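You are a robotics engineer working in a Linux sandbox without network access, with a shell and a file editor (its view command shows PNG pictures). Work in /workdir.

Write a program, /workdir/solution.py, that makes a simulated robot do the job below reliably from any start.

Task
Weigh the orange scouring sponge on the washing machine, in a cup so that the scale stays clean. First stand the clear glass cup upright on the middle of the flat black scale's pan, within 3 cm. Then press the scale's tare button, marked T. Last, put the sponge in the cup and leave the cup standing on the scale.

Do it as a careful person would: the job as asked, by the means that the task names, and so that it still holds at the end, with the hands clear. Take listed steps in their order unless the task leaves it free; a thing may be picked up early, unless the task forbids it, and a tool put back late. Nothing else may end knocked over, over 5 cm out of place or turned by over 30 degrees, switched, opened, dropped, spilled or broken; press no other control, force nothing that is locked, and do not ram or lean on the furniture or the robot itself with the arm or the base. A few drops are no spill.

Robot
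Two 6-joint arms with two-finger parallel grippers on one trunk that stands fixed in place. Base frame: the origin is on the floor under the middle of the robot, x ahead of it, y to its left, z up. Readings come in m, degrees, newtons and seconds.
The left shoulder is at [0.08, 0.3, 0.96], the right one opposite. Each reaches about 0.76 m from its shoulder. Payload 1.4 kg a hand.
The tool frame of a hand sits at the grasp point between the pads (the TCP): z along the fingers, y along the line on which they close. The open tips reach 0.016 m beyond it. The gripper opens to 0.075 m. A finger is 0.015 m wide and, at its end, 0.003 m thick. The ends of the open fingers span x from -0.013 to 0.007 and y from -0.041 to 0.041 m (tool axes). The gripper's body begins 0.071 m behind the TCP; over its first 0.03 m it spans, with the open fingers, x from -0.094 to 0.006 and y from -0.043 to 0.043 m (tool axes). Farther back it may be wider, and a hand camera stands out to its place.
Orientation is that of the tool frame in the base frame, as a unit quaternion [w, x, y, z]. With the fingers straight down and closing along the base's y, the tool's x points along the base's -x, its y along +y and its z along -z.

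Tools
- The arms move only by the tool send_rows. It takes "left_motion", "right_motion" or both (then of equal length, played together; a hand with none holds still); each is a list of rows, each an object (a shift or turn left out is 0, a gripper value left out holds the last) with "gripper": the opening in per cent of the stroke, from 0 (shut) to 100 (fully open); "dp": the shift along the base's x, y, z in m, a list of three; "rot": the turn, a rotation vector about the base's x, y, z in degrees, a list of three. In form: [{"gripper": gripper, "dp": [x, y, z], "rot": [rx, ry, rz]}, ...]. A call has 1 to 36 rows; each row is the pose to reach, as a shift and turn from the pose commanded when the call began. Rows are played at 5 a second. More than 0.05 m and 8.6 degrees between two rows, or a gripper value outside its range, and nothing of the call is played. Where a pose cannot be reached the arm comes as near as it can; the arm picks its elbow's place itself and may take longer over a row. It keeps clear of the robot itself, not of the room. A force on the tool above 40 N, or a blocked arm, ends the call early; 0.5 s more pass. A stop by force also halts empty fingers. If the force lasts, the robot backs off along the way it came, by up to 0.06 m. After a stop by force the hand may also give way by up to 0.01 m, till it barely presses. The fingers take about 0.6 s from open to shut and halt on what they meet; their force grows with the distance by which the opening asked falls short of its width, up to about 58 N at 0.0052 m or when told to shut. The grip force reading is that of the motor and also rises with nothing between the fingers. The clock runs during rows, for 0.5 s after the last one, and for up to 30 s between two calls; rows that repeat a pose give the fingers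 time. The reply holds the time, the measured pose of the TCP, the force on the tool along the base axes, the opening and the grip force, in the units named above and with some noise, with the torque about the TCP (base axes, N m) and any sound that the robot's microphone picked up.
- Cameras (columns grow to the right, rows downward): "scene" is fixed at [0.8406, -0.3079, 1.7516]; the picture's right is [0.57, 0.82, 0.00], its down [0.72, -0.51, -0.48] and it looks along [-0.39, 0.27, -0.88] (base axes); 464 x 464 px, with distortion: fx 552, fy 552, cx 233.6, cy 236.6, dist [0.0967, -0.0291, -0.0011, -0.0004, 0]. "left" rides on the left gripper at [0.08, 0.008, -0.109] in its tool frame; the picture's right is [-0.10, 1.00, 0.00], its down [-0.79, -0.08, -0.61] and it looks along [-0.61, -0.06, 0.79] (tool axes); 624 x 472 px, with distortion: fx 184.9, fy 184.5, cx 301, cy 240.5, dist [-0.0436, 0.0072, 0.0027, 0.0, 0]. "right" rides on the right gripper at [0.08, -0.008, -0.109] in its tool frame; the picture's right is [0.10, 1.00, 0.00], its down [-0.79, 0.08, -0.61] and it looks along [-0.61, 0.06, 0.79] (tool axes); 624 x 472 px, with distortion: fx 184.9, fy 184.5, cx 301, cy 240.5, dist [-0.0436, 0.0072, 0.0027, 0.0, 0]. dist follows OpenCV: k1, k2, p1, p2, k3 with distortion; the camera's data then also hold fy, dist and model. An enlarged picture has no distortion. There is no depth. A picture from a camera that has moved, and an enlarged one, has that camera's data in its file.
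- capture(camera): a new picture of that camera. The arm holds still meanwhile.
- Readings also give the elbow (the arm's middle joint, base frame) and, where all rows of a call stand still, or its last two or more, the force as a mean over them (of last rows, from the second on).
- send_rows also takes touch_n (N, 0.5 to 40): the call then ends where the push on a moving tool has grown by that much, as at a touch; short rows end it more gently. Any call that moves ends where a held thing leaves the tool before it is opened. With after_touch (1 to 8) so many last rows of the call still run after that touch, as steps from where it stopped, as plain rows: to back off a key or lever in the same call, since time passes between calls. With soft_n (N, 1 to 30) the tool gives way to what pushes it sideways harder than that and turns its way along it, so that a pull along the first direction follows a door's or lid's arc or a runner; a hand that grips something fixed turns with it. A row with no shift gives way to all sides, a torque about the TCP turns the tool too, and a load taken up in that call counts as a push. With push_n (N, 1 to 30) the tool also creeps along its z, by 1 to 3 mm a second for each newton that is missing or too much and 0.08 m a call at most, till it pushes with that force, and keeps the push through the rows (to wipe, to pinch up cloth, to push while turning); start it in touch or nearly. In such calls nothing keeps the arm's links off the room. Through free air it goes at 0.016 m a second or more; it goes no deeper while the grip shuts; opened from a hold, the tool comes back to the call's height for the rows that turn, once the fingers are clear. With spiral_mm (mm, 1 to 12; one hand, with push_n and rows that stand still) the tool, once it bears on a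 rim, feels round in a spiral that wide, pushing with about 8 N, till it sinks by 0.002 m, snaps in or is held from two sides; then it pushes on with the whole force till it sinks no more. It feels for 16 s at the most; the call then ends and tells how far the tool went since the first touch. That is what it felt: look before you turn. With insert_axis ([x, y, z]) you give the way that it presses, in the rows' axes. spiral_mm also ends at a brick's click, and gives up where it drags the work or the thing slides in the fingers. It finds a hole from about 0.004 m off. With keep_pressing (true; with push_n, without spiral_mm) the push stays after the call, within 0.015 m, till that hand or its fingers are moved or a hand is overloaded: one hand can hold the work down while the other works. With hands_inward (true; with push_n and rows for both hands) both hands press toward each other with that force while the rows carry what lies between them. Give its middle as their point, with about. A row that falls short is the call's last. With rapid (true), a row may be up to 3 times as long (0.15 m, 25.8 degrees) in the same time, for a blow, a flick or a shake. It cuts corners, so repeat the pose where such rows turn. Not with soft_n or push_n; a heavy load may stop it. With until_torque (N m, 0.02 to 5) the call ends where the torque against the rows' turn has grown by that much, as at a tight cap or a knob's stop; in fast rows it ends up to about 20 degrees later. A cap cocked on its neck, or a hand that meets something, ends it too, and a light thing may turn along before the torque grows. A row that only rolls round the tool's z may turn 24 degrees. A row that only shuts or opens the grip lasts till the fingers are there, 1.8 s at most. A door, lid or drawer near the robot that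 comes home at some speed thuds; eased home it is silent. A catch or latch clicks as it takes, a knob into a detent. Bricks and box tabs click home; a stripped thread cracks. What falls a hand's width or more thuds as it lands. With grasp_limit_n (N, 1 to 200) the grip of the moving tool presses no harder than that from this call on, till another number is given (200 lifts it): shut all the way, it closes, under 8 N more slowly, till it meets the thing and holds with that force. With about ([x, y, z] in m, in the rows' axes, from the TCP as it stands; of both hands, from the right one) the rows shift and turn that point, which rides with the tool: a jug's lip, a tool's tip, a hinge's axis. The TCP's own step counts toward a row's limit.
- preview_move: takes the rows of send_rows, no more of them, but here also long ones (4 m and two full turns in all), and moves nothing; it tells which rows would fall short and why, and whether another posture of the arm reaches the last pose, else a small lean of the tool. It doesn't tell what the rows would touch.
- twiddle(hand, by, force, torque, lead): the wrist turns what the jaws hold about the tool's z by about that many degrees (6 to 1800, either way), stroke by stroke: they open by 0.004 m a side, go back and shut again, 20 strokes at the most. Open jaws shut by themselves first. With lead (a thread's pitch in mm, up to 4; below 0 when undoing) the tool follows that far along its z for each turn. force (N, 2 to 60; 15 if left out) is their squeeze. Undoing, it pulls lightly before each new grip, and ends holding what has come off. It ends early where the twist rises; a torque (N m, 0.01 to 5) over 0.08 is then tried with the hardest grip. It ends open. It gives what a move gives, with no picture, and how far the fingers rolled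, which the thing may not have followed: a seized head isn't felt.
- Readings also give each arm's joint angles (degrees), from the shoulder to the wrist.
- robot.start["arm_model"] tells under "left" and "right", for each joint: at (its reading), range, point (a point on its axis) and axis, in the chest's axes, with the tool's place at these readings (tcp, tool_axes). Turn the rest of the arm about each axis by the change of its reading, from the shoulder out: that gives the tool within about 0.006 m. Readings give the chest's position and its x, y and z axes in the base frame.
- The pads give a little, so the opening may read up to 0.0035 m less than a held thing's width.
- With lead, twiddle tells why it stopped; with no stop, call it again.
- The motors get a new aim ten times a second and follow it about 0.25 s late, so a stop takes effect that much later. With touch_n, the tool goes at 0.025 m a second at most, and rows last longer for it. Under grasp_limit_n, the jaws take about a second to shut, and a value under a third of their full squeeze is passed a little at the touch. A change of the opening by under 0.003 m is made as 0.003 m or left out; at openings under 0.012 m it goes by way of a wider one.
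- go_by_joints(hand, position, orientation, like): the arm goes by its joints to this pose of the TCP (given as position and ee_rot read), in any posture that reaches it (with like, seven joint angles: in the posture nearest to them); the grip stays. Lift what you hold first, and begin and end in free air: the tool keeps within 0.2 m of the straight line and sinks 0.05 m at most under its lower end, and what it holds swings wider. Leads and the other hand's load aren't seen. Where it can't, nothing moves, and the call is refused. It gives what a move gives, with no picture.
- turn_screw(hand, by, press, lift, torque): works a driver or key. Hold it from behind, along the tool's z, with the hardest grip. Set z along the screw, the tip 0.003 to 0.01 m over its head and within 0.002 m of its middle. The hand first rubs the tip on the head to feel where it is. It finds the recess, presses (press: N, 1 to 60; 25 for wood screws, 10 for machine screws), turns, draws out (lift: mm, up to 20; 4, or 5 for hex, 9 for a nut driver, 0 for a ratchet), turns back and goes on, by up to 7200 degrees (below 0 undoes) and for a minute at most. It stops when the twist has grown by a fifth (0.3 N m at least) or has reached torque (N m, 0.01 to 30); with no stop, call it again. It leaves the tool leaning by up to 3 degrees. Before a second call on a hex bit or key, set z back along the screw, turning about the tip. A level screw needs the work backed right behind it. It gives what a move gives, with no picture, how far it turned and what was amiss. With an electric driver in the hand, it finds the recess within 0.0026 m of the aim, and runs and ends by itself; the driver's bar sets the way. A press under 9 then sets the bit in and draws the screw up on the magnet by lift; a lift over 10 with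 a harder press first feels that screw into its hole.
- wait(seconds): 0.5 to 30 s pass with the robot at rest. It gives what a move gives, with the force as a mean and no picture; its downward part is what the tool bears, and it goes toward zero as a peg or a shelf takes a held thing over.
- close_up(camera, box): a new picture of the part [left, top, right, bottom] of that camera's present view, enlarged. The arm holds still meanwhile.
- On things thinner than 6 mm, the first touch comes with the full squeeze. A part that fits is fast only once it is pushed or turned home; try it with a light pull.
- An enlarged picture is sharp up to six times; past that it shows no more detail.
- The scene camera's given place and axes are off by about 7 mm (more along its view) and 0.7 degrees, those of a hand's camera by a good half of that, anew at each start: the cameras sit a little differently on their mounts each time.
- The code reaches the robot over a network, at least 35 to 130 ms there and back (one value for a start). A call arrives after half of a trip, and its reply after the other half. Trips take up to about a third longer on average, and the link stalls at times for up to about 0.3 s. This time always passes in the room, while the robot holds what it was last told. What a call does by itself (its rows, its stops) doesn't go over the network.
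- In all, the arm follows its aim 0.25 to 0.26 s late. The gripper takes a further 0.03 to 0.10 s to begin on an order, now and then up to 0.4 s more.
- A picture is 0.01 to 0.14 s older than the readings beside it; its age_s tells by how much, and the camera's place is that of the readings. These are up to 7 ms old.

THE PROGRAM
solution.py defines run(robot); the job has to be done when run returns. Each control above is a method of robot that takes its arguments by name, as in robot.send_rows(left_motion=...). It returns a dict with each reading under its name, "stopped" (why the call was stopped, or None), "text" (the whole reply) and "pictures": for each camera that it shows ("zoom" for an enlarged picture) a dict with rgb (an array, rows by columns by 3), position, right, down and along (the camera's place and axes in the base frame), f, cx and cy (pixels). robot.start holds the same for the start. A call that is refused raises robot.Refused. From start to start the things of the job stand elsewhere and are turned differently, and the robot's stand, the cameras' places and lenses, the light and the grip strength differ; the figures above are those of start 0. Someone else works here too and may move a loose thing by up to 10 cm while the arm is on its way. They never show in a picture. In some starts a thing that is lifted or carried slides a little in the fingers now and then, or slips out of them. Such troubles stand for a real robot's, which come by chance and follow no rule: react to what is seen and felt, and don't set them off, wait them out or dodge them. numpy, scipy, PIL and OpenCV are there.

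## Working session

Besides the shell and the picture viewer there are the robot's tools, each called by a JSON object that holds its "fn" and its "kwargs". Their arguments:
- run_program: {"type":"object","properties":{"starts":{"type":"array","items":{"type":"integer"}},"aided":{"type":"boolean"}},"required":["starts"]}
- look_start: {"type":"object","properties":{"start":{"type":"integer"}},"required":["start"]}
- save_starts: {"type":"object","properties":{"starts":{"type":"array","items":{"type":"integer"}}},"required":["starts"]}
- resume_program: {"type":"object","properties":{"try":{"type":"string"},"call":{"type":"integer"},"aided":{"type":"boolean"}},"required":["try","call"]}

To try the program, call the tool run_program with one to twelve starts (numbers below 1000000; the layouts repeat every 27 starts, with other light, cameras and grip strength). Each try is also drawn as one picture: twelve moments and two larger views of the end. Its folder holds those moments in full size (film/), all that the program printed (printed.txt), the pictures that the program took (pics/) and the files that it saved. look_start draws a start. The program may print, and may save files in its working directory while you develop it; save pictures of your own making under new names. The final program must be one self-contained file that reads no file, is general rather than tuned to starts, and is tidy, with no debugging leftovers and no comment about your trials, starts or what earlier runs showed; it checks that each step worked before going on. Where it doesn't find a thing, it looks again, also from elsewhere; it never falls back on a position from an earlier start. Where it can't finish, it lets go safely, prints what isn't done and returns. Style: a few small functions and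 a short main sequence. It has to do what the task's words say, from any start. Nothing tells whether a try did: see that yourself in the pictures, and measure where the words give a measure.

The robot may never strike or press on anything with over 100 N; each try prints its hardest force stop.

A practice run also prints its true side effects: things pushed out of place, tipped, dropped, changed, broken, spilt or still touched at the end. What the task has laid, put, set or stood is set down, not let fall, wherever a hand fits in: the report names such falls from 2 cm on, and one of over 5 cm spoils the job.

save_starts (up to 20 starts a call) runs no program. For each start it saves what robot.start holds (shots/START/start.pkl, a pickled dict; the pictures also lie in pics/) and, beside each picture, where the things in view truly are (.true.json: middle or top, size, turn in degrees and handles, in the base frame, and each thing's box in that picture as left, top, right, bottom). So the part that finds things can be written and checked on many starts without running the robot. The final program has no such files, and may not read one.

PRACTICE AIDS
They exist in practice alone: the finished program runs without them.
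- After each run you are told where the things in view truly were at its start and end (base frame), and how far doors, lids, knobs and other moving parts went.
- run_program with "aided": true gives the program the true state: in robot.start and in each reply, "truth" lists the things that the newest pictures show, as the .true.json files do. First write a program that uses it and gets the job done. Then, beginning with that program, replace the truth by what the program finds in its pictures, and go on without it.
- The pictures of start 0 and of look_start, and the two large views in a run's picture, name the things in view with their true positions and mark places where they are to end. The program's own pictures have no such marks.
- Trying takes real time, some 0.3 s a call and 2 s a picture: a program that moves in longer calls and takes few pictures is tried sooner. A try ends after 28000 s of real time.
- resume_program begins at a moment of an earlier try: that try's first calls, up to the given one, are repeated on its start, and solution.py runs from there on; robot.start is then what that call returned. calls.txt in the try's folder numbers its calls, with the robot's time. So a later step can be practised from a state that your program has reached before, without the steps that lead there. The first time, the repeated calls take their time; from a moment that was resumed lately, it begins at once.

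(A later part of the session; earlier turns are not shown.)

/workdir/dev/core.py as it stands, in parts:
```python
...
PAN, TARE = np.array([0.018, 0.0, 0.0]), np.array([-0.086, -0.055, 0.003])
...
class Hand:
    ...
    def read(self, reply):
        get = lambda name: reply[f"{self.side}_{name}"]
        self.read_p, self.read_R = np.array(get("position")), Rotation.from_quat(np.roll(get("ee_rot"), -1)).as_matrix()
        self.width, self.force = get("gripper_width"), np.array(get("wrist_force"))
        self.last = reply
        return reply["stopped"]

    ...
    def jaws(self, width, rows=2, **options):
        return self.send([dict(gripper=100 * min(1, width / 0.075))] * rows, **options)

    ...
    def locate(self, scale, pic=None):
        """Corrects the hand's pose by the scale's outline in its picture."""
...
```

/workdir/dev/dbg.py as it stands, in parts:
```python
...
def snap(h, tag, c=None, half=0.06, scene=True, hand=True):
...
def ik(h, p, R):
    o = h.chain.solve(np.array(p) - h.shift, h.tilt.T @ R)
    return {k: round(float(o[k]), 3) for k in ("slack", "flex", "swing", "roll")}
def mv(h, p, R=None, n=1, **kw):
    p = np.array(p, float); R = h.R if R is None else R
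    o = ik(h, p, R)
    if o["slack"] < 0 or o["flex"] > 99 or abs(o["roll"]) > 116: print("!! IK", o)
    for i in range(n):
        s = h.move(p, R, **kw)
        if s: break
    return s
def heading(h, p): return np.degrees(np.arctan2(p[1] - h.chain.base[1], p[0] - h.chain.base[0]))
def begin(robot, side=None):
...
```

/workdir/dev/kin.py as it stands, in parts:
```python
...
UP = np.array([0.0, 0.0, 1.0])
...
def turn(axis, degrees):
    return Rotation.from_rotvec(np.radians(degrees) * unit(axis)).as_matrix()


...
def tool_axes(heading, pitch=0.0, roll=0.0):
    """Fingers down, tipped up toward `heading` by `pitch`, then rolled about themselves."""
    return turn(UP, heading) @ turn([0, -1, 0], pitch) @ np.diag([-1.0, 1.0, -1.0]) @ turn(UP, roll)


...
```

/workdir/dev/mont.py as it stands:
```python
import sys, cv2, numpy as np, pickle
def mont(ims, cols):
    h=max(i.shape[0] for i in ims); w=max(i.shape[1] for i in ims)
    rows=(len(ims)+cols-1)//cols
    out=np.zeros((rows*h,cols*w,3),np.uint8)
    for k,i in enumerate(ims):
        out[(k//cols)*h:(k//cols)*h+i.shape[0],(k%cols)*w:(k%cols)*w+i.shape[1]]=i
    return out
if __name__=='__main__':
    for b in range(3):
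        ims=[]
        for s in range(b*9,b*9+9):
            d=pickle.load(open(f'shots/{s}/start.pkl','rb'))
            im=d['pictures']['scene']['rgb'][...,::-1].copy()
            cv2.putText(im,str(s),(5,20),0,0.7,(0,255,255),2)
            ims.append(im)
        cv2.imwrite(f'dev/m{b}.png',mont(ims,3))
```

```bash
cd /workdir && cat dev/core.py dev/dbg.py dev/mk.sh dev/env.py dev/show.py dev/e4.py
```

```text
TOP = 0.85
SCALE_SIZE, SCALE_HEIGHT = np.array([0.22, 0.17]), 0.018
DISPLAY, DISPLAY_SIZE = np.array([-0.086, 0.0]), np.array([0.024, 0.061])
PAN, TARE = np.array([0.018, 0.0, 0.0]), np.array([-0.086, -0.055, 0.003])
FINGER = np.array([[0.0077, 0.0201, -0.045], [0.0073, 0.0069, -0.013], [0.0069, 0.0024, 0.0147],
                   [0.006, 0.0001, 0.0153], [-0.0054, -0.0004, 0.0129], [-0.0409, 0.0009, -0.03]])


def rounded_box(size, radius):
    """Closed outline in the plane z = 0, counter-clockwise."""
    corners = []
    for k, sign in enumerate([(1, 1), (-1, 1), (-1, -1), (1, -1)]):
        for a in np.radians(90 * k + np.linspace(0, 90, 5 if radius else 1)):
            corners.append([*(sign * (size / 2 - radius) + radius * np.array([np.cos(a), np.sin(a)])), 0])
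    return np.array(corners + corners[:1])


def scale_strokes(pose, eye):
    """The scale's outline and display as seen from eye, dark on the same side of every stroke."""
    p, R = pose
    plate = strokes(rounded_box(SCALE_SIZE, 0.02)[::-1], 0.006) @ R.T + p
    outward = np.cross(UP, plate[:, 1] - plate[:, 0])
    plate[..., 2] -= np.where(np.sum(outward * (eye - plate[:, 0]), 1) > 0, 0.004, 0.0005)[:, None]
    display = strokes(rounded_box(DISPLAY_SIZE, 0) + [*DISPLAY, 0], 0.004) @ R.T + p
    return np.concatenate([plate, display])[:, ::-1]


def shifted(points, x, about):
    """Points turned by the rotation vector x[3:] about a place, then shifted by x[:3]."""
    return (points - about) @ Rotation.from_rotvec(x[3:]).as_matrix().T + about + x[:3]


class Hand:
    """One arm. Its pose p, R is the reading, corrected by what its camera has seen."""

    def __init__(self, robot, side):
        self.robot, self.side = robot, side
        self.chain = Chain(robot.start["arm_model"][side], np.array(robot.start["chest position"]))
        self.shift, self.tilt, self.mount = np.zeros(3), np.eye(3), np.zeros(3)
        self.read(robot.start)
        self.lens = reframe(robot.start["pictures"][side], self.R.T, -self.R.T @ self.p)

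    p = property(lambda self: self.read_p + self.shift)
    R = property(lambda self: self.tilt @ self.read_R)

    def read(self, reply):
        get = lambda name: reply[f"{self.side}_{name}"]
        self.read_p, self.read_R = np.array(get("position")), Rotation.from_quat(np.roll(get("ee_rot"), -1)).as_matrix()
        self.width, self.force = get("gripper_width"), np.array(get("wrist_force"))
        self.last = reply
        return reply["stopped"]

    def send(self, rows, **options):
        r = self.read(self.robot.send_rows(**{self.side + "_motion": rows}, **options))
        if r: print("  stopped:", r)
        return r

    def move(self, p, R=None, width=None, step=0.03, hold=2, **options):
        dp, rot = p - self.p, turn_between(self.R, self.R if R is None else R)
        n = int(np.clip(np.ceil(max(np.linalg.norm(dp) / step, np.linalg.norm(rot) / 6)), 1, 36 - hold))
        rows = [dict(dp=(dp * i / n).tolist(), rot=(rot * i / n).tolist()) for i in [*range(1, n + 1)] + [n] * hold]
        if width is not None:
            for row in rows:
                row["gripper"] = 100 * min(1, width / 0.075)
        return self.send(rows, **options)

    def jaws(self, width, rows=2, **options):
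        return self.send([dict(gripper=100 * min(1, width / 0.075))] * rows, **options)

    def view(self):
        return reframe(self.lens, self.R, self.p + self.R @ self.mount)

    def look(self, points=None):
        """A picture with the camera's corrected place; enlarged to these points if any are given."""
        pic = take(self.robot, self.side, self.view(), points)
        axes = lambda c: np.c_[c["right"], c["down"], c["along"]]
        self.read_R = Rotation.from_matrix(axes(pic) @ np.linalg.inv(axes(self.lens))).as_matrix()
        self.read_p = pic["position"] - self.read_R @ self.lens["position"]
        return {**pic, **{k: self.view()[k] for k in ("position", "right", "down", "along")}}

    def finger_strokes(self):
        one = strokes(FINGER, 0.003) + [0, self.width / 2, 0]
        return np.concatenate([one, one[:, ::-1] * [1, -1, 1]]) @ self.R.T + self.p

    def measure_mount(self):
        """Finds how the camera sits on the hand from where it sees the fingers."""
        pic = self.look(self.finger_strokes())
        lines = self.finger_strokes()
        x, hit = fit_edges(pic, colour_edge(pic), 0.06, lambda x: lines + x, [0.004] * 3, [0.01, 0.006, 0.003, 0.0015, 0.001])
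        print("mount", x * 1000, np.nanmean(hit))
        if np.nanmean(hit) > 0.7:
            self.mount = self.mount - self.R.T @ x
        return np.nanmean(hit) > 0.7

    def locate(self, scale, pic=None):
        """Corrects the hand's pose by the scale's outline in its picture."""
        pic = pic or self.look()
        lines = scale_strokes(scale, pic["position"])
        x, hit = fit_edges(pic, step_edge(brightness(pic)), 0.12, lambda x: shifted(lines, x, self.p),
                           [0.01] * 3 + [0.03] * 3, [0.025, 0.02, 0.012, 0.008, 0.004, 0.002, 0.001])
        good = np.nansum(hit) > 0.4 * len(hit)
        print("locate", x[:3] * 1000, np.degrees(x[3:]), np.nansum(hit), len(hit), good)
        if good:
            back = Rotation.from_rotvec(-x[3:]).as_matrix()
            self.shift, self.tilt = self.shift - back @ x[:3], back @ self.tilt
        return good


def reframe(pic, R, p):
    """The picture with its camera turned by R and then shifted by p."""
    return {**pic, "position": R @ pic["position"] + p, **{k: R @ pic[k] for k in ("right", "down", "along")}}


def take(robot, camera, view, points=None):
    if points is None:
        return robot.capture(camera=camera)["pictures"][camera]
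    size = np.array(view["rgb"].shape[1::-1])
    uv = np.clip(project(view, np.reshape(points, (-1, 3))), 0, size)
    half = size / 2 * np.clip(max(1.15 * np.ptp(uv, axis=0) / size), 1 / 6, 1)
    middle = np.clip((uv.min(0) + uv.max(0)) / 2, half, size - half)
    return robot.close_up(camera=camera, box=[int(v) for v in (*(middle - half), *(middle + half))])["pictures"]["zoom"]

import pickle
np.set_printoptions(precision=4, suppress=True, linewidth=200)
LOG = []
def things(truth):
    T = {}
    for t in truth:
        if t["name"] == "tumbler" and "top" in t: continue
        T[t["name"]] = t
    return T
def cube(c, h): return np.array(c) + h * np.array([[i, j, k] for i in (-1, 1) for j in (-1, 1) for k in (-1, 1)])
def snap(h, tag, c=None, half=0.06, scene=True, hand=True):
    robot = h.robot
    c = h.p if c is None else c
    pics = []
    if hand: pics.append(h.look(cube(c, half * 0.7)))
    if scene: pics.append(take(robot, "scene", robot.start["pictures"]["scene"], cube(c, half * 0.7)))
    T = things(robot.wait(seconds=0.5)["truth"])
    for pic in pics: LOG.append(dict(tag=tag, pic=pic, p=h.p, R=h.R, width=h.width, truth=T))
    cup, sp, bk = T.get("tumbler", {}), T.get("scouring sponge", {}), T.get("soap basket", {})
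    print(tag, "p", h.p, "w", h.width, "g", h.last[h.side + "_grasp_force"], "F", h.force, "| cup", cup.get("centre"), cup.get("tilt"), "| sp", sp.get("centre"), sp.get("top_z"), "| bk", bk.get("centre"), bk.get("yaw"))
    pickle.dump(LOG, open("log.pkl", "wb"))
    return T
def ik(h, p, R):
    o = h.chain.solve(np.array(p) - h.shift, h.tilt.T @ R)
    return {k: round(float(o[k]), 3) for k in ("slack", "flex", "swing", "roll")}
def mv(h, p, R=None, n=1, **kw):
    p = np.array(p, float); R = h.R if R is None else R
    o = ik(h, p, R)
    if o["slack"] < 0 or o["flex"] > 99 or abs(o["roll"]) > 116: print("!! IK", o)
    for i in range(n):
        s = h.move(p, R, **kw)
        if s: break
    return s
def heading(h, p): return np.degrees(np.arctan2(p[1] - h.chain.base[1], p[0] - h.chain.base[0]))
def begin(robot, side=None):
    T = things(robot.start["truth"])
    sc = T["kitchen scale"]; scale = (np.r_[sc["centre"][:2], 0.868], turn(UP, sc["yaw"] + 90))
    h = Hand(robot, side or ("left" if sc["centre"][1] > 0 else "right"))
    hd = heading(h, scale[0]); out = turn(UP, hd)[:, 0]
    mv(h, h.p + [0, 0, 0.12], tool_axes(0, 15))
    mv(h, scale[0] - 0.07 * out + [0, 0, 0.17], tool_axes(hd, 25))
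    h.measure_mount(); h.locate(scale); h.locate(scale)
    return h, scale, T
#!/bin/bash
(echo "import cv2"; echo "from scipy import ndimage"; cat dev/kin.py dev/vis.py dev/core.py dev/dbg.py "$@") > solution.py
import sys,pickle,json,cv2,numpy as np,glob,time
from scipy import ndimage
sys.path.insert(0,'/workdir/dev')
from mont import mont
from tab import truth
for f in ['kin','vis','core','dbg']: exec(open(f'/workdir/dev/{f}.py').read())
def loadpic(path):
    d=json.load(open(path+'.json'))
    for k in ['position','right','down','along','dist']:
        if k in d: d[k]=np.array(d[k],float)
    d['rgb']=cv2.imread(path+'.png')[...,::-1].copy()
    return d
def shot(s): return pickle.load(open(f'/workdir/shots/{s}/start.pkl','rb'))
def draw(pic,lines,ok=None,sc=1,im=None):
    if im is None: im=cv2.resize((255*(pic['rgb'][...,::-1]/255.)**0.75).astype(np.uint8),None,fx=sc,fy=sc,interpolation=cv2.INTER_CUBIC)
    if ok is None: ok=np.ones(len(lines))
    for e,o in zip(np.clip((project(pic,lines)+0.5)*sc-0.5,-3000,3000),ok): cv2.line(im,tuple(np.round(e[0]*16).astype(int)),tuple(np.round((e[0]*0.5+e[1]*0.5)*16).astype(int)),(0,255,0) if o==1 else (0,0,255),1,cv2.LINE_AA,4)
    return im
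import sys,pickle,cv2,numpy as np
sys.path.insert(0,'/workdir/dev')
from mont import mont
L=pickle.load(open(f'runs/{sys.argv[1]}/log.pkl','rb'))
idx=eval(sys.argv[2]) if len(sys.argv)>2 else range(len(L))
ims=[]
for i in idx:
    if i>=len(L): continue
    l=L[i]; im=(255*(l['pic']['rgb'][...,::-1]/255.)**0.75).astype(np.uint8)
    h,w=im.shape[:2]; im=cv2.resize(im[:,(w-h)//2:(w-h)//2+h],(330,330),interpolation=cv2.INTER_AREA)
    cv2.putText(im,f"{i} {l['tag']}",(4,16),0,0.55,(0,255,255),1); ims.append(im)
cv2.imwrite('dev/m.png',mont(ims,int(sys.argv[3]) if len(sys.argv)>3 else 4))
def close_to(h, w, rows=3):
    for i in range(3):
        if not h.jaws(w, rows): break
def run(robot):
    hl = Hand(robot, "left"); 
    h, scale, T = begin(robot)
    sp = np.array(T["scouring sponge"]["centre"]); cup = np.array(T["tumbler"]["centre"])
    hd = T["soap basket"]["yaw"] + 90
    k = int(abs(cup[0]) * 1000)
    pitch, offs = {532: (30, [0, 0.005]), 499: (55, [0.005, 0]), 505: (40, [0, -0.009]), 522: (30, [-0.009, 0])}[k]
    R = tool_axes(hd, pitch)
    tip = R @ [0.004, 0, 0.015]
    g = np.r_[sp[:2], 0.900] - tip + (0.004 + pitch * 0.0001) * turn(UP, hd)[:, 0]
    mv(h, g + [0, 0, 0.09] - 0.03 * R[:, 2], R); h.locate(scale)
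    mv(h, g + [0, 0, 0.05], R, n=2, width=0.073); h.locate(scale); mv(h, g + [0, 0, 0.025], R, n=2)
    snap(h, "above", sp)
    mv(h, g, R, step=0.008); snap(h, "down", sp)
    close_to(h, 0.05); snap(h, "w50", sp)
    mv(h, g + [0, 0, 0.13], R, step=0.015); snap(h, "lift")
    R2 = tool_axes(heading(h, cup), pitch)
    mv(h, [cup[0], cup[1], 1.03], R2, n=2); T = snap(h, "over")
    off = np.array(T["scouring sponge"]["centre"]) - h.p; print("off", off)
    tg = cup[:2] - off[:2] + offs
    mv(h, np.r_[tg, 0.985 - off[2]], R2, n=2); T = snap(h, "over2")
    z = 0.945 - tip[2]
    mv(h, np.r_[tg, (z + h.p[2]) / 2], R2, step=0.005); snap(h, "in0", cup + [0, 0, 0.04])
    mv(h, np.r_[tg, z], R2, step=0.005); snap(h, "in1", cup + [0, 0, 0.04])
    h.jaws(0.075, 4); snap(h, "open", cup + [0, 0, 0.04])
    mv(h, h.p + [0, 0, 0.05], step=0.01); T = snap(h, "up", cup + [0, 0, 0.04])
    h.jaws(0.01, 4); cup = np.array(T["tumbler"]["centre"])
    mv(h, np.r_[cup[:2], 0.965] - tip, R2, n=2)
    mv(h, np.r_[cup[:2], 0.922] - tip, R2, step=0.005); snap(h, "poke", cup + [0, 0, 0.04])
    mv(h, h.p + [0, 0, 0.08], step=0.01); T = snap(h, "end", cup + [0, 0, 0.04])
```

```bash
cd /workdir && python3 dev/show.py 007_start7 "range(20)" 5 && cp dev/m.png dev/m1.png && python3 dev/show.py 007_start8 "range(20)" 5
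```

```text
(no output)
```

View /workdir/dev/m1.png

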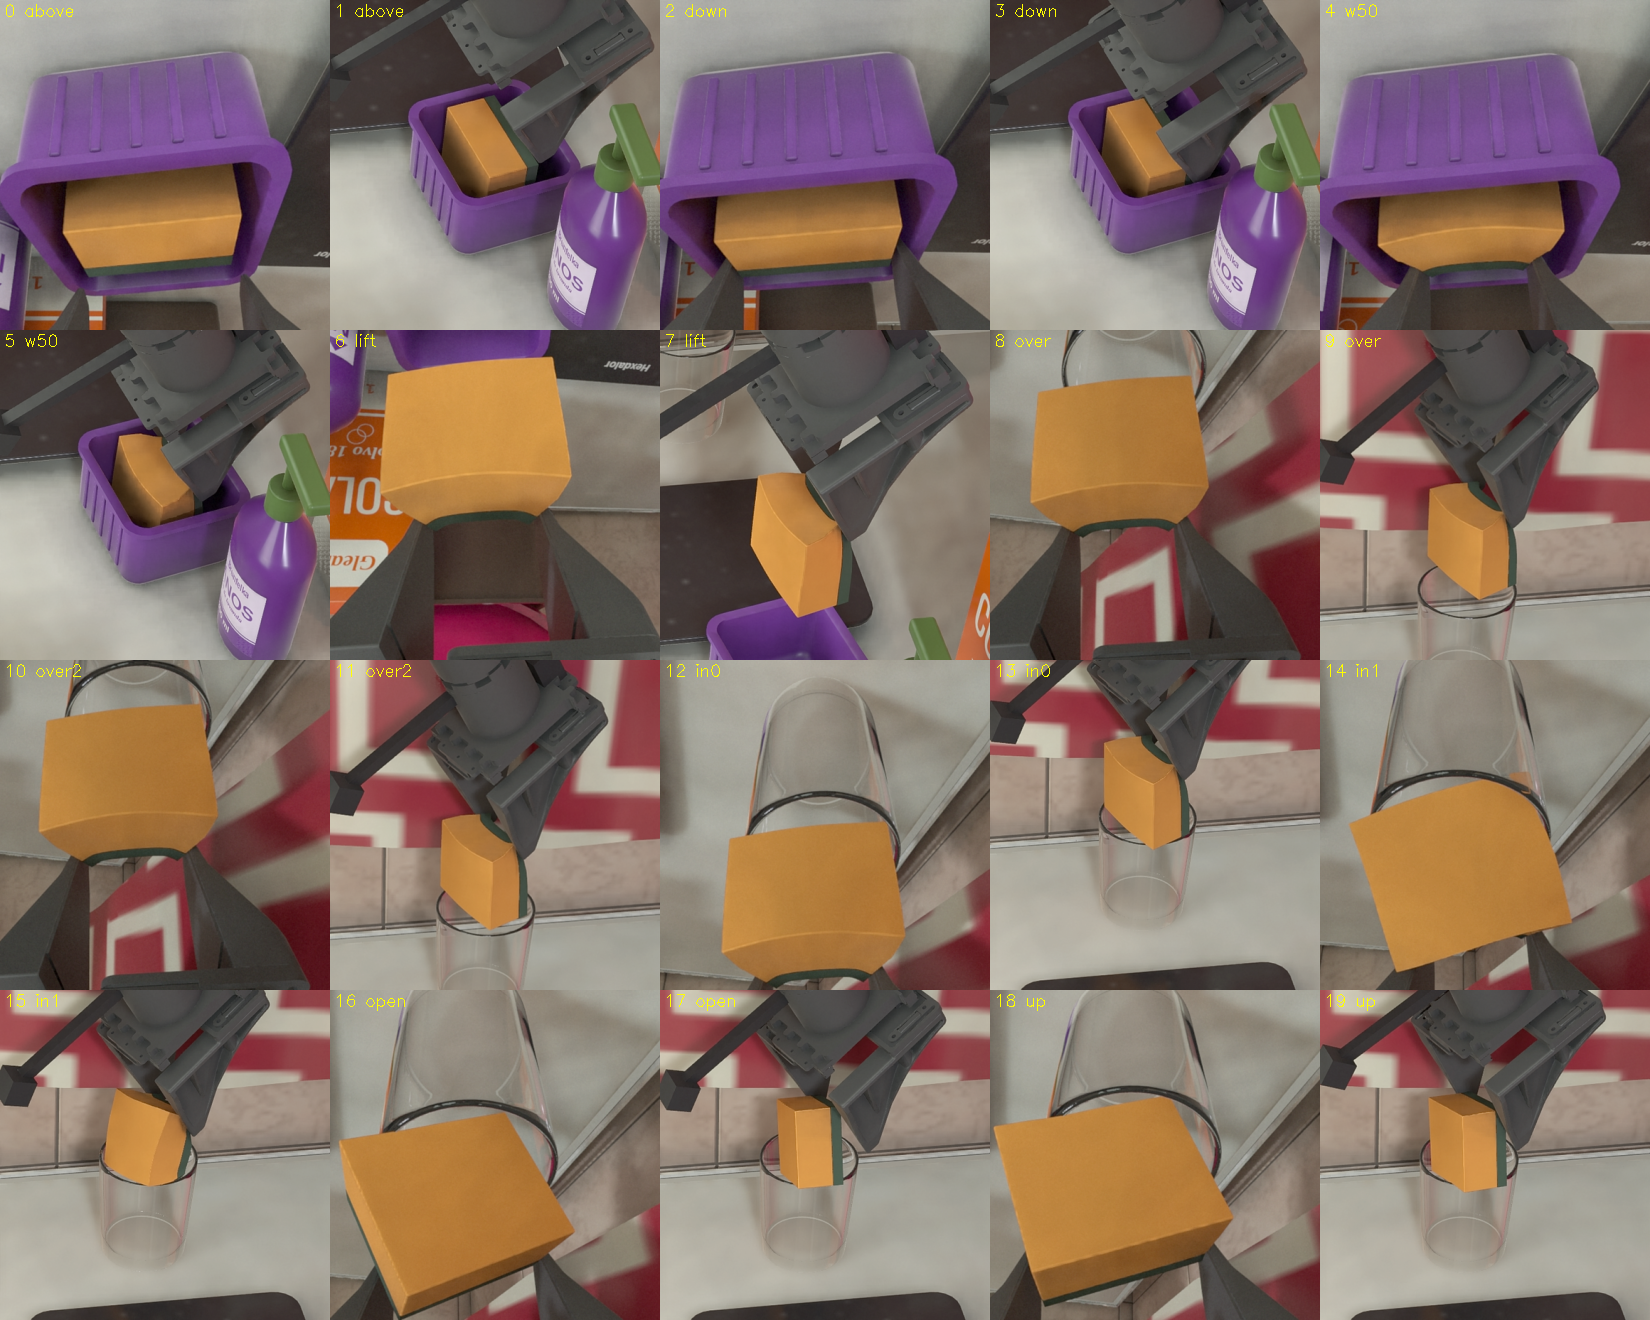

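View /workdir/dev/m.png

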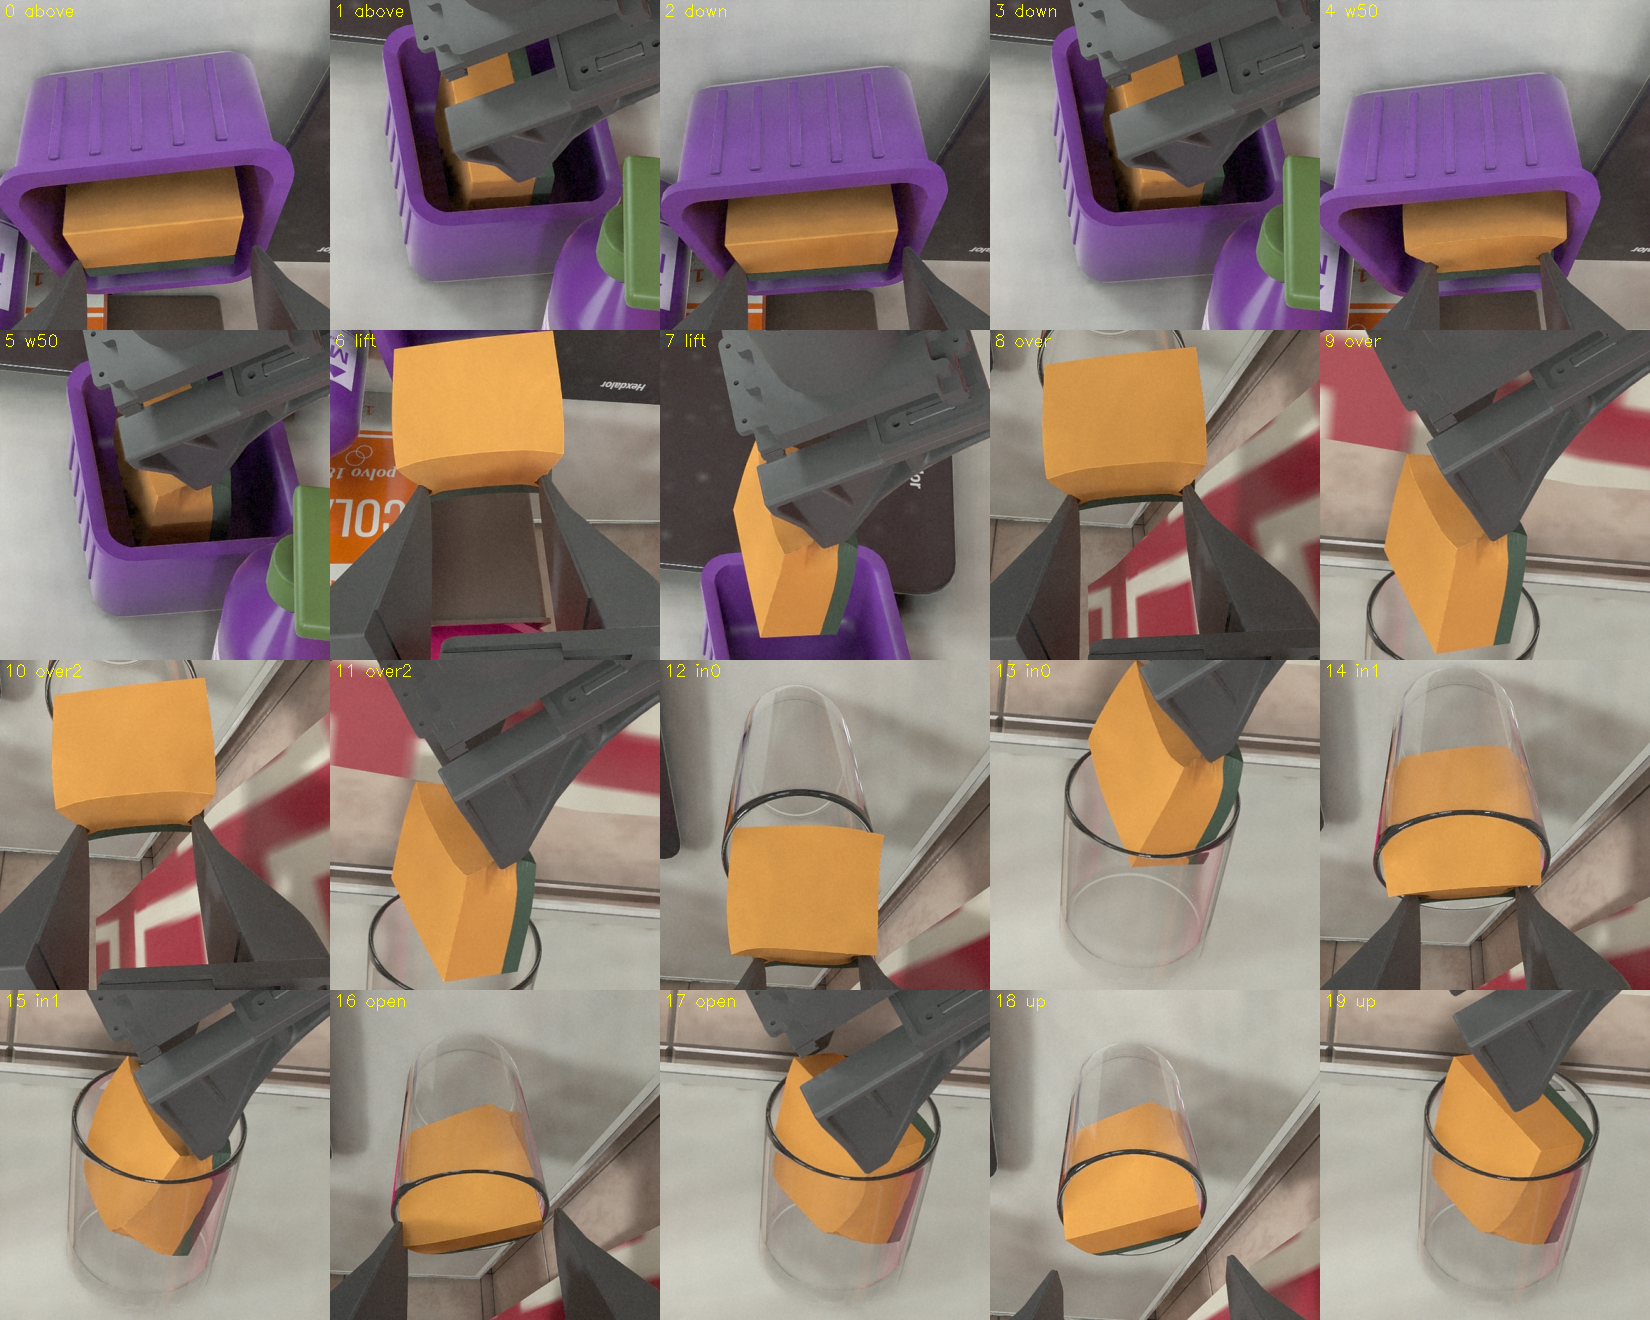

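View /workdir/start0/pics/000_scene.png

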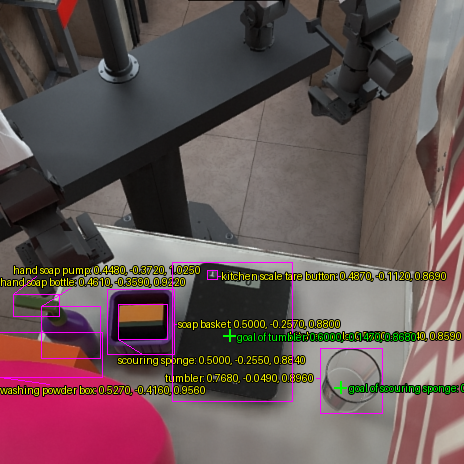

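```bash
cd /workdir
python3 - <<'E'
exec(open('dev/env.py').read())
T=json.load(open('shots/0/pics/000_scene.true.json')) if False else None
import os
print(os.listdir('shots/0/pics'))
L=pickle.load(open('runs/007_start8/log.pkl','rb'))
for k,v in L[6]['truth'].items(): print(k,v)
E
cat dev/tab.py; cat runs/007_start8/calls.txt | head -20
```

```text
['000_scene.png', '000_left.json', '000_left.png', '000_scene.json', '000_scene.true.json', '000_right.true.json', '000_right.png', '000_left.true.json', '000_right.json']
tumbler {'name': 'tumbler', 'centre': [0.532, 0.481, 0.896], 'size': [0.08, 0.078, 0.092], 'yaw': 93.0, 'tilt': 0, 'foot_top_z': [0.85, 0.942]}
kitchen scale pan {'name': 'kitchen scale pan', 'top': [0.528, 0.32, 0.868], 'size': [0.146, 0.14], 'yaw': -90.0}
kitchen scale tare button {'name': 'kitchen scale tare button', 'centre': [0.424, 0.265, 0.869], 'handles': [[0.424, 0.265, 0.871]], 'moves': 'slides', 'axis': [0.0, 0.0, -1.0], 'now': -0.0, 'shut_open': [0.0, 0.002]}
scouring sponge {'name': 'scouring sponge', 'centre': [0.526, 0.177, 0.986], 'corners': [[0.551, 0.147, 0.992], [0.536, 0.213, 0.992], [0.501, 0.206, 0.96], [0.516, 0.14, 0.959]], 'top_z': 1.018}
hand soap pump {'name': 'hand soap pump', 'centre': [0.58, 0.054, 1.025], 'handles': [[0.58, 0.072, 1.03]], 'moves': 'slides', 'axis': [0.0, 0.0, -1.0], 'now': -0.0, 'shut_open': [0.0, 0.013]}
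soap basket {'name': 'soap basket', 'centre': [0.541, 0.172, 0.88], 'size': [0.095, 0.085, 0.06], 'yaw': -78.0, 'tilt': 0, 'foot_top_z': [0.85, 0.91]}
hand soap bottle {'name': 'hand soap bottle', 'centre': [0.58, 0.072, 0.922], 'size': [0.072, 0.05, 0.145], 'yaw': -90.0, 'tilt': 0, 'foot_top_z': [0.85, 0.995]}
washing powder box {'name': 'washing powder box', 'centre': [0.667, 0.078, 0.956], 'size': [0.135, 0.055, 0.213], 'yaw': -90.0, 'tilt': 0, 'foot_top_z': [0.85, 1.063]}
kitchen scale {'name': 'kitchen scale', 'centre': [0.51, 0.32, 0.859], 'size': [0.17, 0.22, 0.018], 'yaw': -90.0, 'tilt': 0, 'foot_top_z': [0.85, 0.868]}
rag box {'name': 'rag box', 'centre': [0.815, 0.165, 0.951], 'size': [0.2, 0.2, 0.203], 'yaw': -90.0, 'tilt': 0, 'foot_top_z': [0.85, 1.053]}
large basin {'name': 'large basin', 'centre': [0.801, 0.164, 1.213], 'size': [0.376, 0.37, 0.106], 'yaw': -90.0, 'tilt': 125, 'foot_top_z': [1.018, 1.408]}
washing machine start button {'name': 'washing machine start button', 'centre': [0.353, 0.055, 0.776], 'handles': [[0.349, 0.055, 0.776]], 'moves': 'slides', 'axis': [1.0, 0.0, 0.0], 'now': -0.0, 'shut_open': [0.0, 0.004]}
washing machine programme dial {'name': 'washing machine programme dial', 'centre': [0.349, 0.305, 0.768], 'handles': [[0.341, 0.305, 0.768]], 'moves': 'turns', 'axis': [1.0, 0.0, 0.0], 'pivot': [0.358, 0.305, 0.768], 'now': 0.0, 'shut_open': [0.0, 300.0]}
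import json,pickle,numpy as np
np.set_printoptions(precision=3,suppress=True,linewidth=200)
def truth(s):
    T={}
    for c in ['scene','left','right']:
        for t in json.load(open(f'shots/{s}/pics/000_{c}.true.json'))['things']:
            n=t['name']
            if n=='tumbler' and 'top' in t: n='cupfloor'
            T.setdefault(n,t)
    return T
if __name__=='__main__':
  for s in range(30):
    T=truth(s); d=pickle.load(open(f'shots/{s}/start.pkl','rb'))
    g=lambda n,k: T.get(n,{}).get(k)
    print(s,'cup',g('tumbler','centre'),g('tumbler','size'),'pan',g('kitchen scale pan','top'),g('kitchen scale pan','yaw'),'T',g('kitchen scale tare button','centre'),'sp',g('scouring sponge','centre'),g('scouring sponge','top_z'),'bk',g('soap basket','yaw'),'pw',g('washing powder box','yaw'))
  for s in range(30):
    d=pickle.load(open(f'shots/{s}/start.pkl','rb'))
    p=d['pictures']['scene']
    print(s,d['left_position'],d['right_position'],d['left_ee_rot'],d['chest position'],p['position'],p['f'],p['rgb'].shape,d['pictures']['left']['f'],d['pictures']['left']['rgb'].shape)
  names=set()
  for s in range(30): names|=set(truth(s))
  print(names)
1 1.8 s send_rows
2 3.8 s send_rows
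3 3.9 s close_up
4 4.0 s capture
5 4.1 s capture
6 6.4 s send_rows
7 6.5 s capture
8 8.1 s send_rows
9 9.3 s send_rows
10 9.4 s capture
11 10.6 s send_rows
12 11.8 s send_rows
13 11.9 s close_up
14 12.0 s close_up
15 13.1 s wait
16 14.7 s send_rows
17 14.8 s close_up
18 14.8 s close_up
19 15.9 s wait
20 17.5 s send_rows
```

```bash
cd /workdir && python3 - <<'E'
import re
s=open('dev/core.py').read()
s=s.replace("[0.01, 0.006, 0.003, 0.0015, 0.001])","[0.01, 0.006, 0.003, 0.002, 0.002])")
s=s.replace('print("mount", x * 1000, np.nanmean(hit))','print("mount", (x * 1000).round(1), round(np.nanmean(hit), 2))')
s=s.replace('print("locate", x[:3] * 1000, np.degrees(x[3:]), np.nansum(hit), len(hit), good)','print("locate", (x[:3] * 1000).round(1), np.degrees(x[3:]).round(1), np.nansum(hit), np.isfinite(hit).sum(), good)')
open('dev/core.py','w').write(s)
s=open('dev/dbg.py').read()
s=s.replace('''    mv(h, h.p + [0, 0, 0.12], tool_axes(0, 15))
    mv(h, scale''','''    mv(h, [0.28, h.p[1], 1.0], tool_axes(0, 15))
    mv(h, scale''')
s=s.replace('''    print(tag, "p", h.p, "w", h.width, "g", h.last[h.side + "_grasp_force"], "F", h.force, "| cup", cup.get("centre"), cup.get("tilt"), "| sp", sp.get("centre"), sp.get("top_z"), "| bk", bk.get("centre"), bk.get("yaw"))''',
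'''    m = lambda v: "-" if v is None else ",".join(str(int(round(1000 * a))) for a in np.atleast_1d(v))
    print(tag, "p", m(h.p), "w", m(h.width), "g", h.last[h.side + "_grasp_force"], "F", h.force.round(), *(["cup", m(cup.get("centre")), cup.get("tilt")] if "c" in SHOW else []), *(["sp", m(sp.get("centre")), m(sp.get("top_z")), "bk", m(bk.get("centre")), bk.get("yaw")] if "s" in SHOW else []))''')
s=s.replace("LOG = []","LOG = []; SHOW = 'cs'")
open('dev/dbg.py','w').write(s)
E
cat > dev/e5.py <<'E'
SHOW = "c"
def okpose(h, p, R, slack=0.008):
    o = ik(h, p, R); return o["slack"] > slack and o["flex"] < 92 and abs(o["roll"]) < 110
def run(robot):
    h, scale, T = begin(robot)
    cup = np.array(T["tumbler"]["centre"]); pan = scale[0] + scale[1] @ PAN
    hd = heading(h, cup); A = turn(UP, hd)
    r = np.linalg.norm((cup - h.chain.base)[:2]); far = r > 0.70
    if far:
        pitch = 72; off = np.array([-0.030, 0, 0.932]); w = 0.075
    else:
        for pitch in range(25, 70, 5):
            off = np.array([-0.003, -0.0385, 0.924]) - tool_axes(0, pitch) @ [0.006, 0, 0.015] * [0, 0, 1]
            if all(okpose(h, np.r_[c[:2], 0] + turn(UP, heading(h, c)) @ off + [0, 0, dz], tool_axes(heading(h, c), pitch)) for c in (cup, pan) for dz in (0, 0.06)): break
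        w = 0.034
    R = tool_axes(hd, pitch); g = np.r_[cup[:2], 0] + A @ off
    print("r", round(r, 3), "pitch", pitch, ik(h, g, R))
    Rl = tool_axes(hd, min(pitch, 45))
    pl = np.r_[cup[:2], 1.0] - A[:, 0] * max(0.05, r - 0.60)
    mv(h, pl, Rl); h.locate(scale); snap(h, "look", cup, 0.09)
    pre = g - 0.05 * A[:, 0] + [0, 0, 0.003] if far else g + [0, 0, 0.04] - 0.015 * A[:, 0]
    mv(h, pre + [0, 0, 0.03], R, width=w); mv(h, pre, R); h.locate(scale); mv(h, pre, R); snap(h, "pre", cup, 0.08)
    mv(h, g, R, step=0.008); mv(h, g, R); snap(h, "at", cup, 0.08)
    h.jaws(0, 6, grasp_limit_n=25); T = snap(h, "shut", cup, 0.08)
    g = h.p
    mv(h, g + [0, 0, 0.035], R, step=0.01); T = snap(h, "lift", cup, 0.08)
    hd2 = heading(h, pan); R2 = tool_axes(hd2, pitch)
    q = np.r_[pan[:2], 0.018] + turn(UP, hd2) @ off
    mv(h, q + [0, 0, 0.015], R2, step=0.015); h.locate(scale); mv(h, q + [0, 0, 0.015], R2); snap(h, "over", pan + [0, 0, 0.05], 0.08)
    mv(h, q - [0, 0, 0.008], R2, step=0.003, touch_n=6); snap(h, "down", pan + [0, 0, 0.05], 0.08)
    h.jaws(w, 4); snap(h, "open", pan + [0, 0, 0.05], 0.08)
    mv(h, h.p + (-0.05 * R2[:, 2] + [0, 0, 0.01] if far else [0, 0, 0.045]), R2, step=0.01); snap(h, "clear", pan + [0, 0, 0.05], 0.08)
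    b = scale[0] + scale[1] @ TARE
    R3 = tool_axes(heading(h, b), 15); tip = R3 @ [0.002, 0, 0.0155]
    mv(h, b - tip + [0, 0, 0.12], R3, width=0.0); h.locate(scale)
    mv(h, b - tip + [0, 0, 0.04], R3, n=2); h.locate(scale); mv(h, b - tip + [0, 0, 0.012], R3, n=2); snap(h, "T0", b, 0.04)
    print(ik(h, b - tip, R3), "b-tip", b - tip)
    mv(h, b - tip - [0, 0, 0.015], R3, step=0.003, touch_n=8); T = snap(h, "T1", b, 0.04); print(T.get("kitchen scale tare button", {}).get("now"), h.last["text"][-300:])
    mv(h, b - tip + [0, 0, 0.06], R3); T = snap(h, "T2", b, 0.06); print("pan", pan)
E
bash dev/mk.sh dev/e5.py
```

```text
(no output)
```

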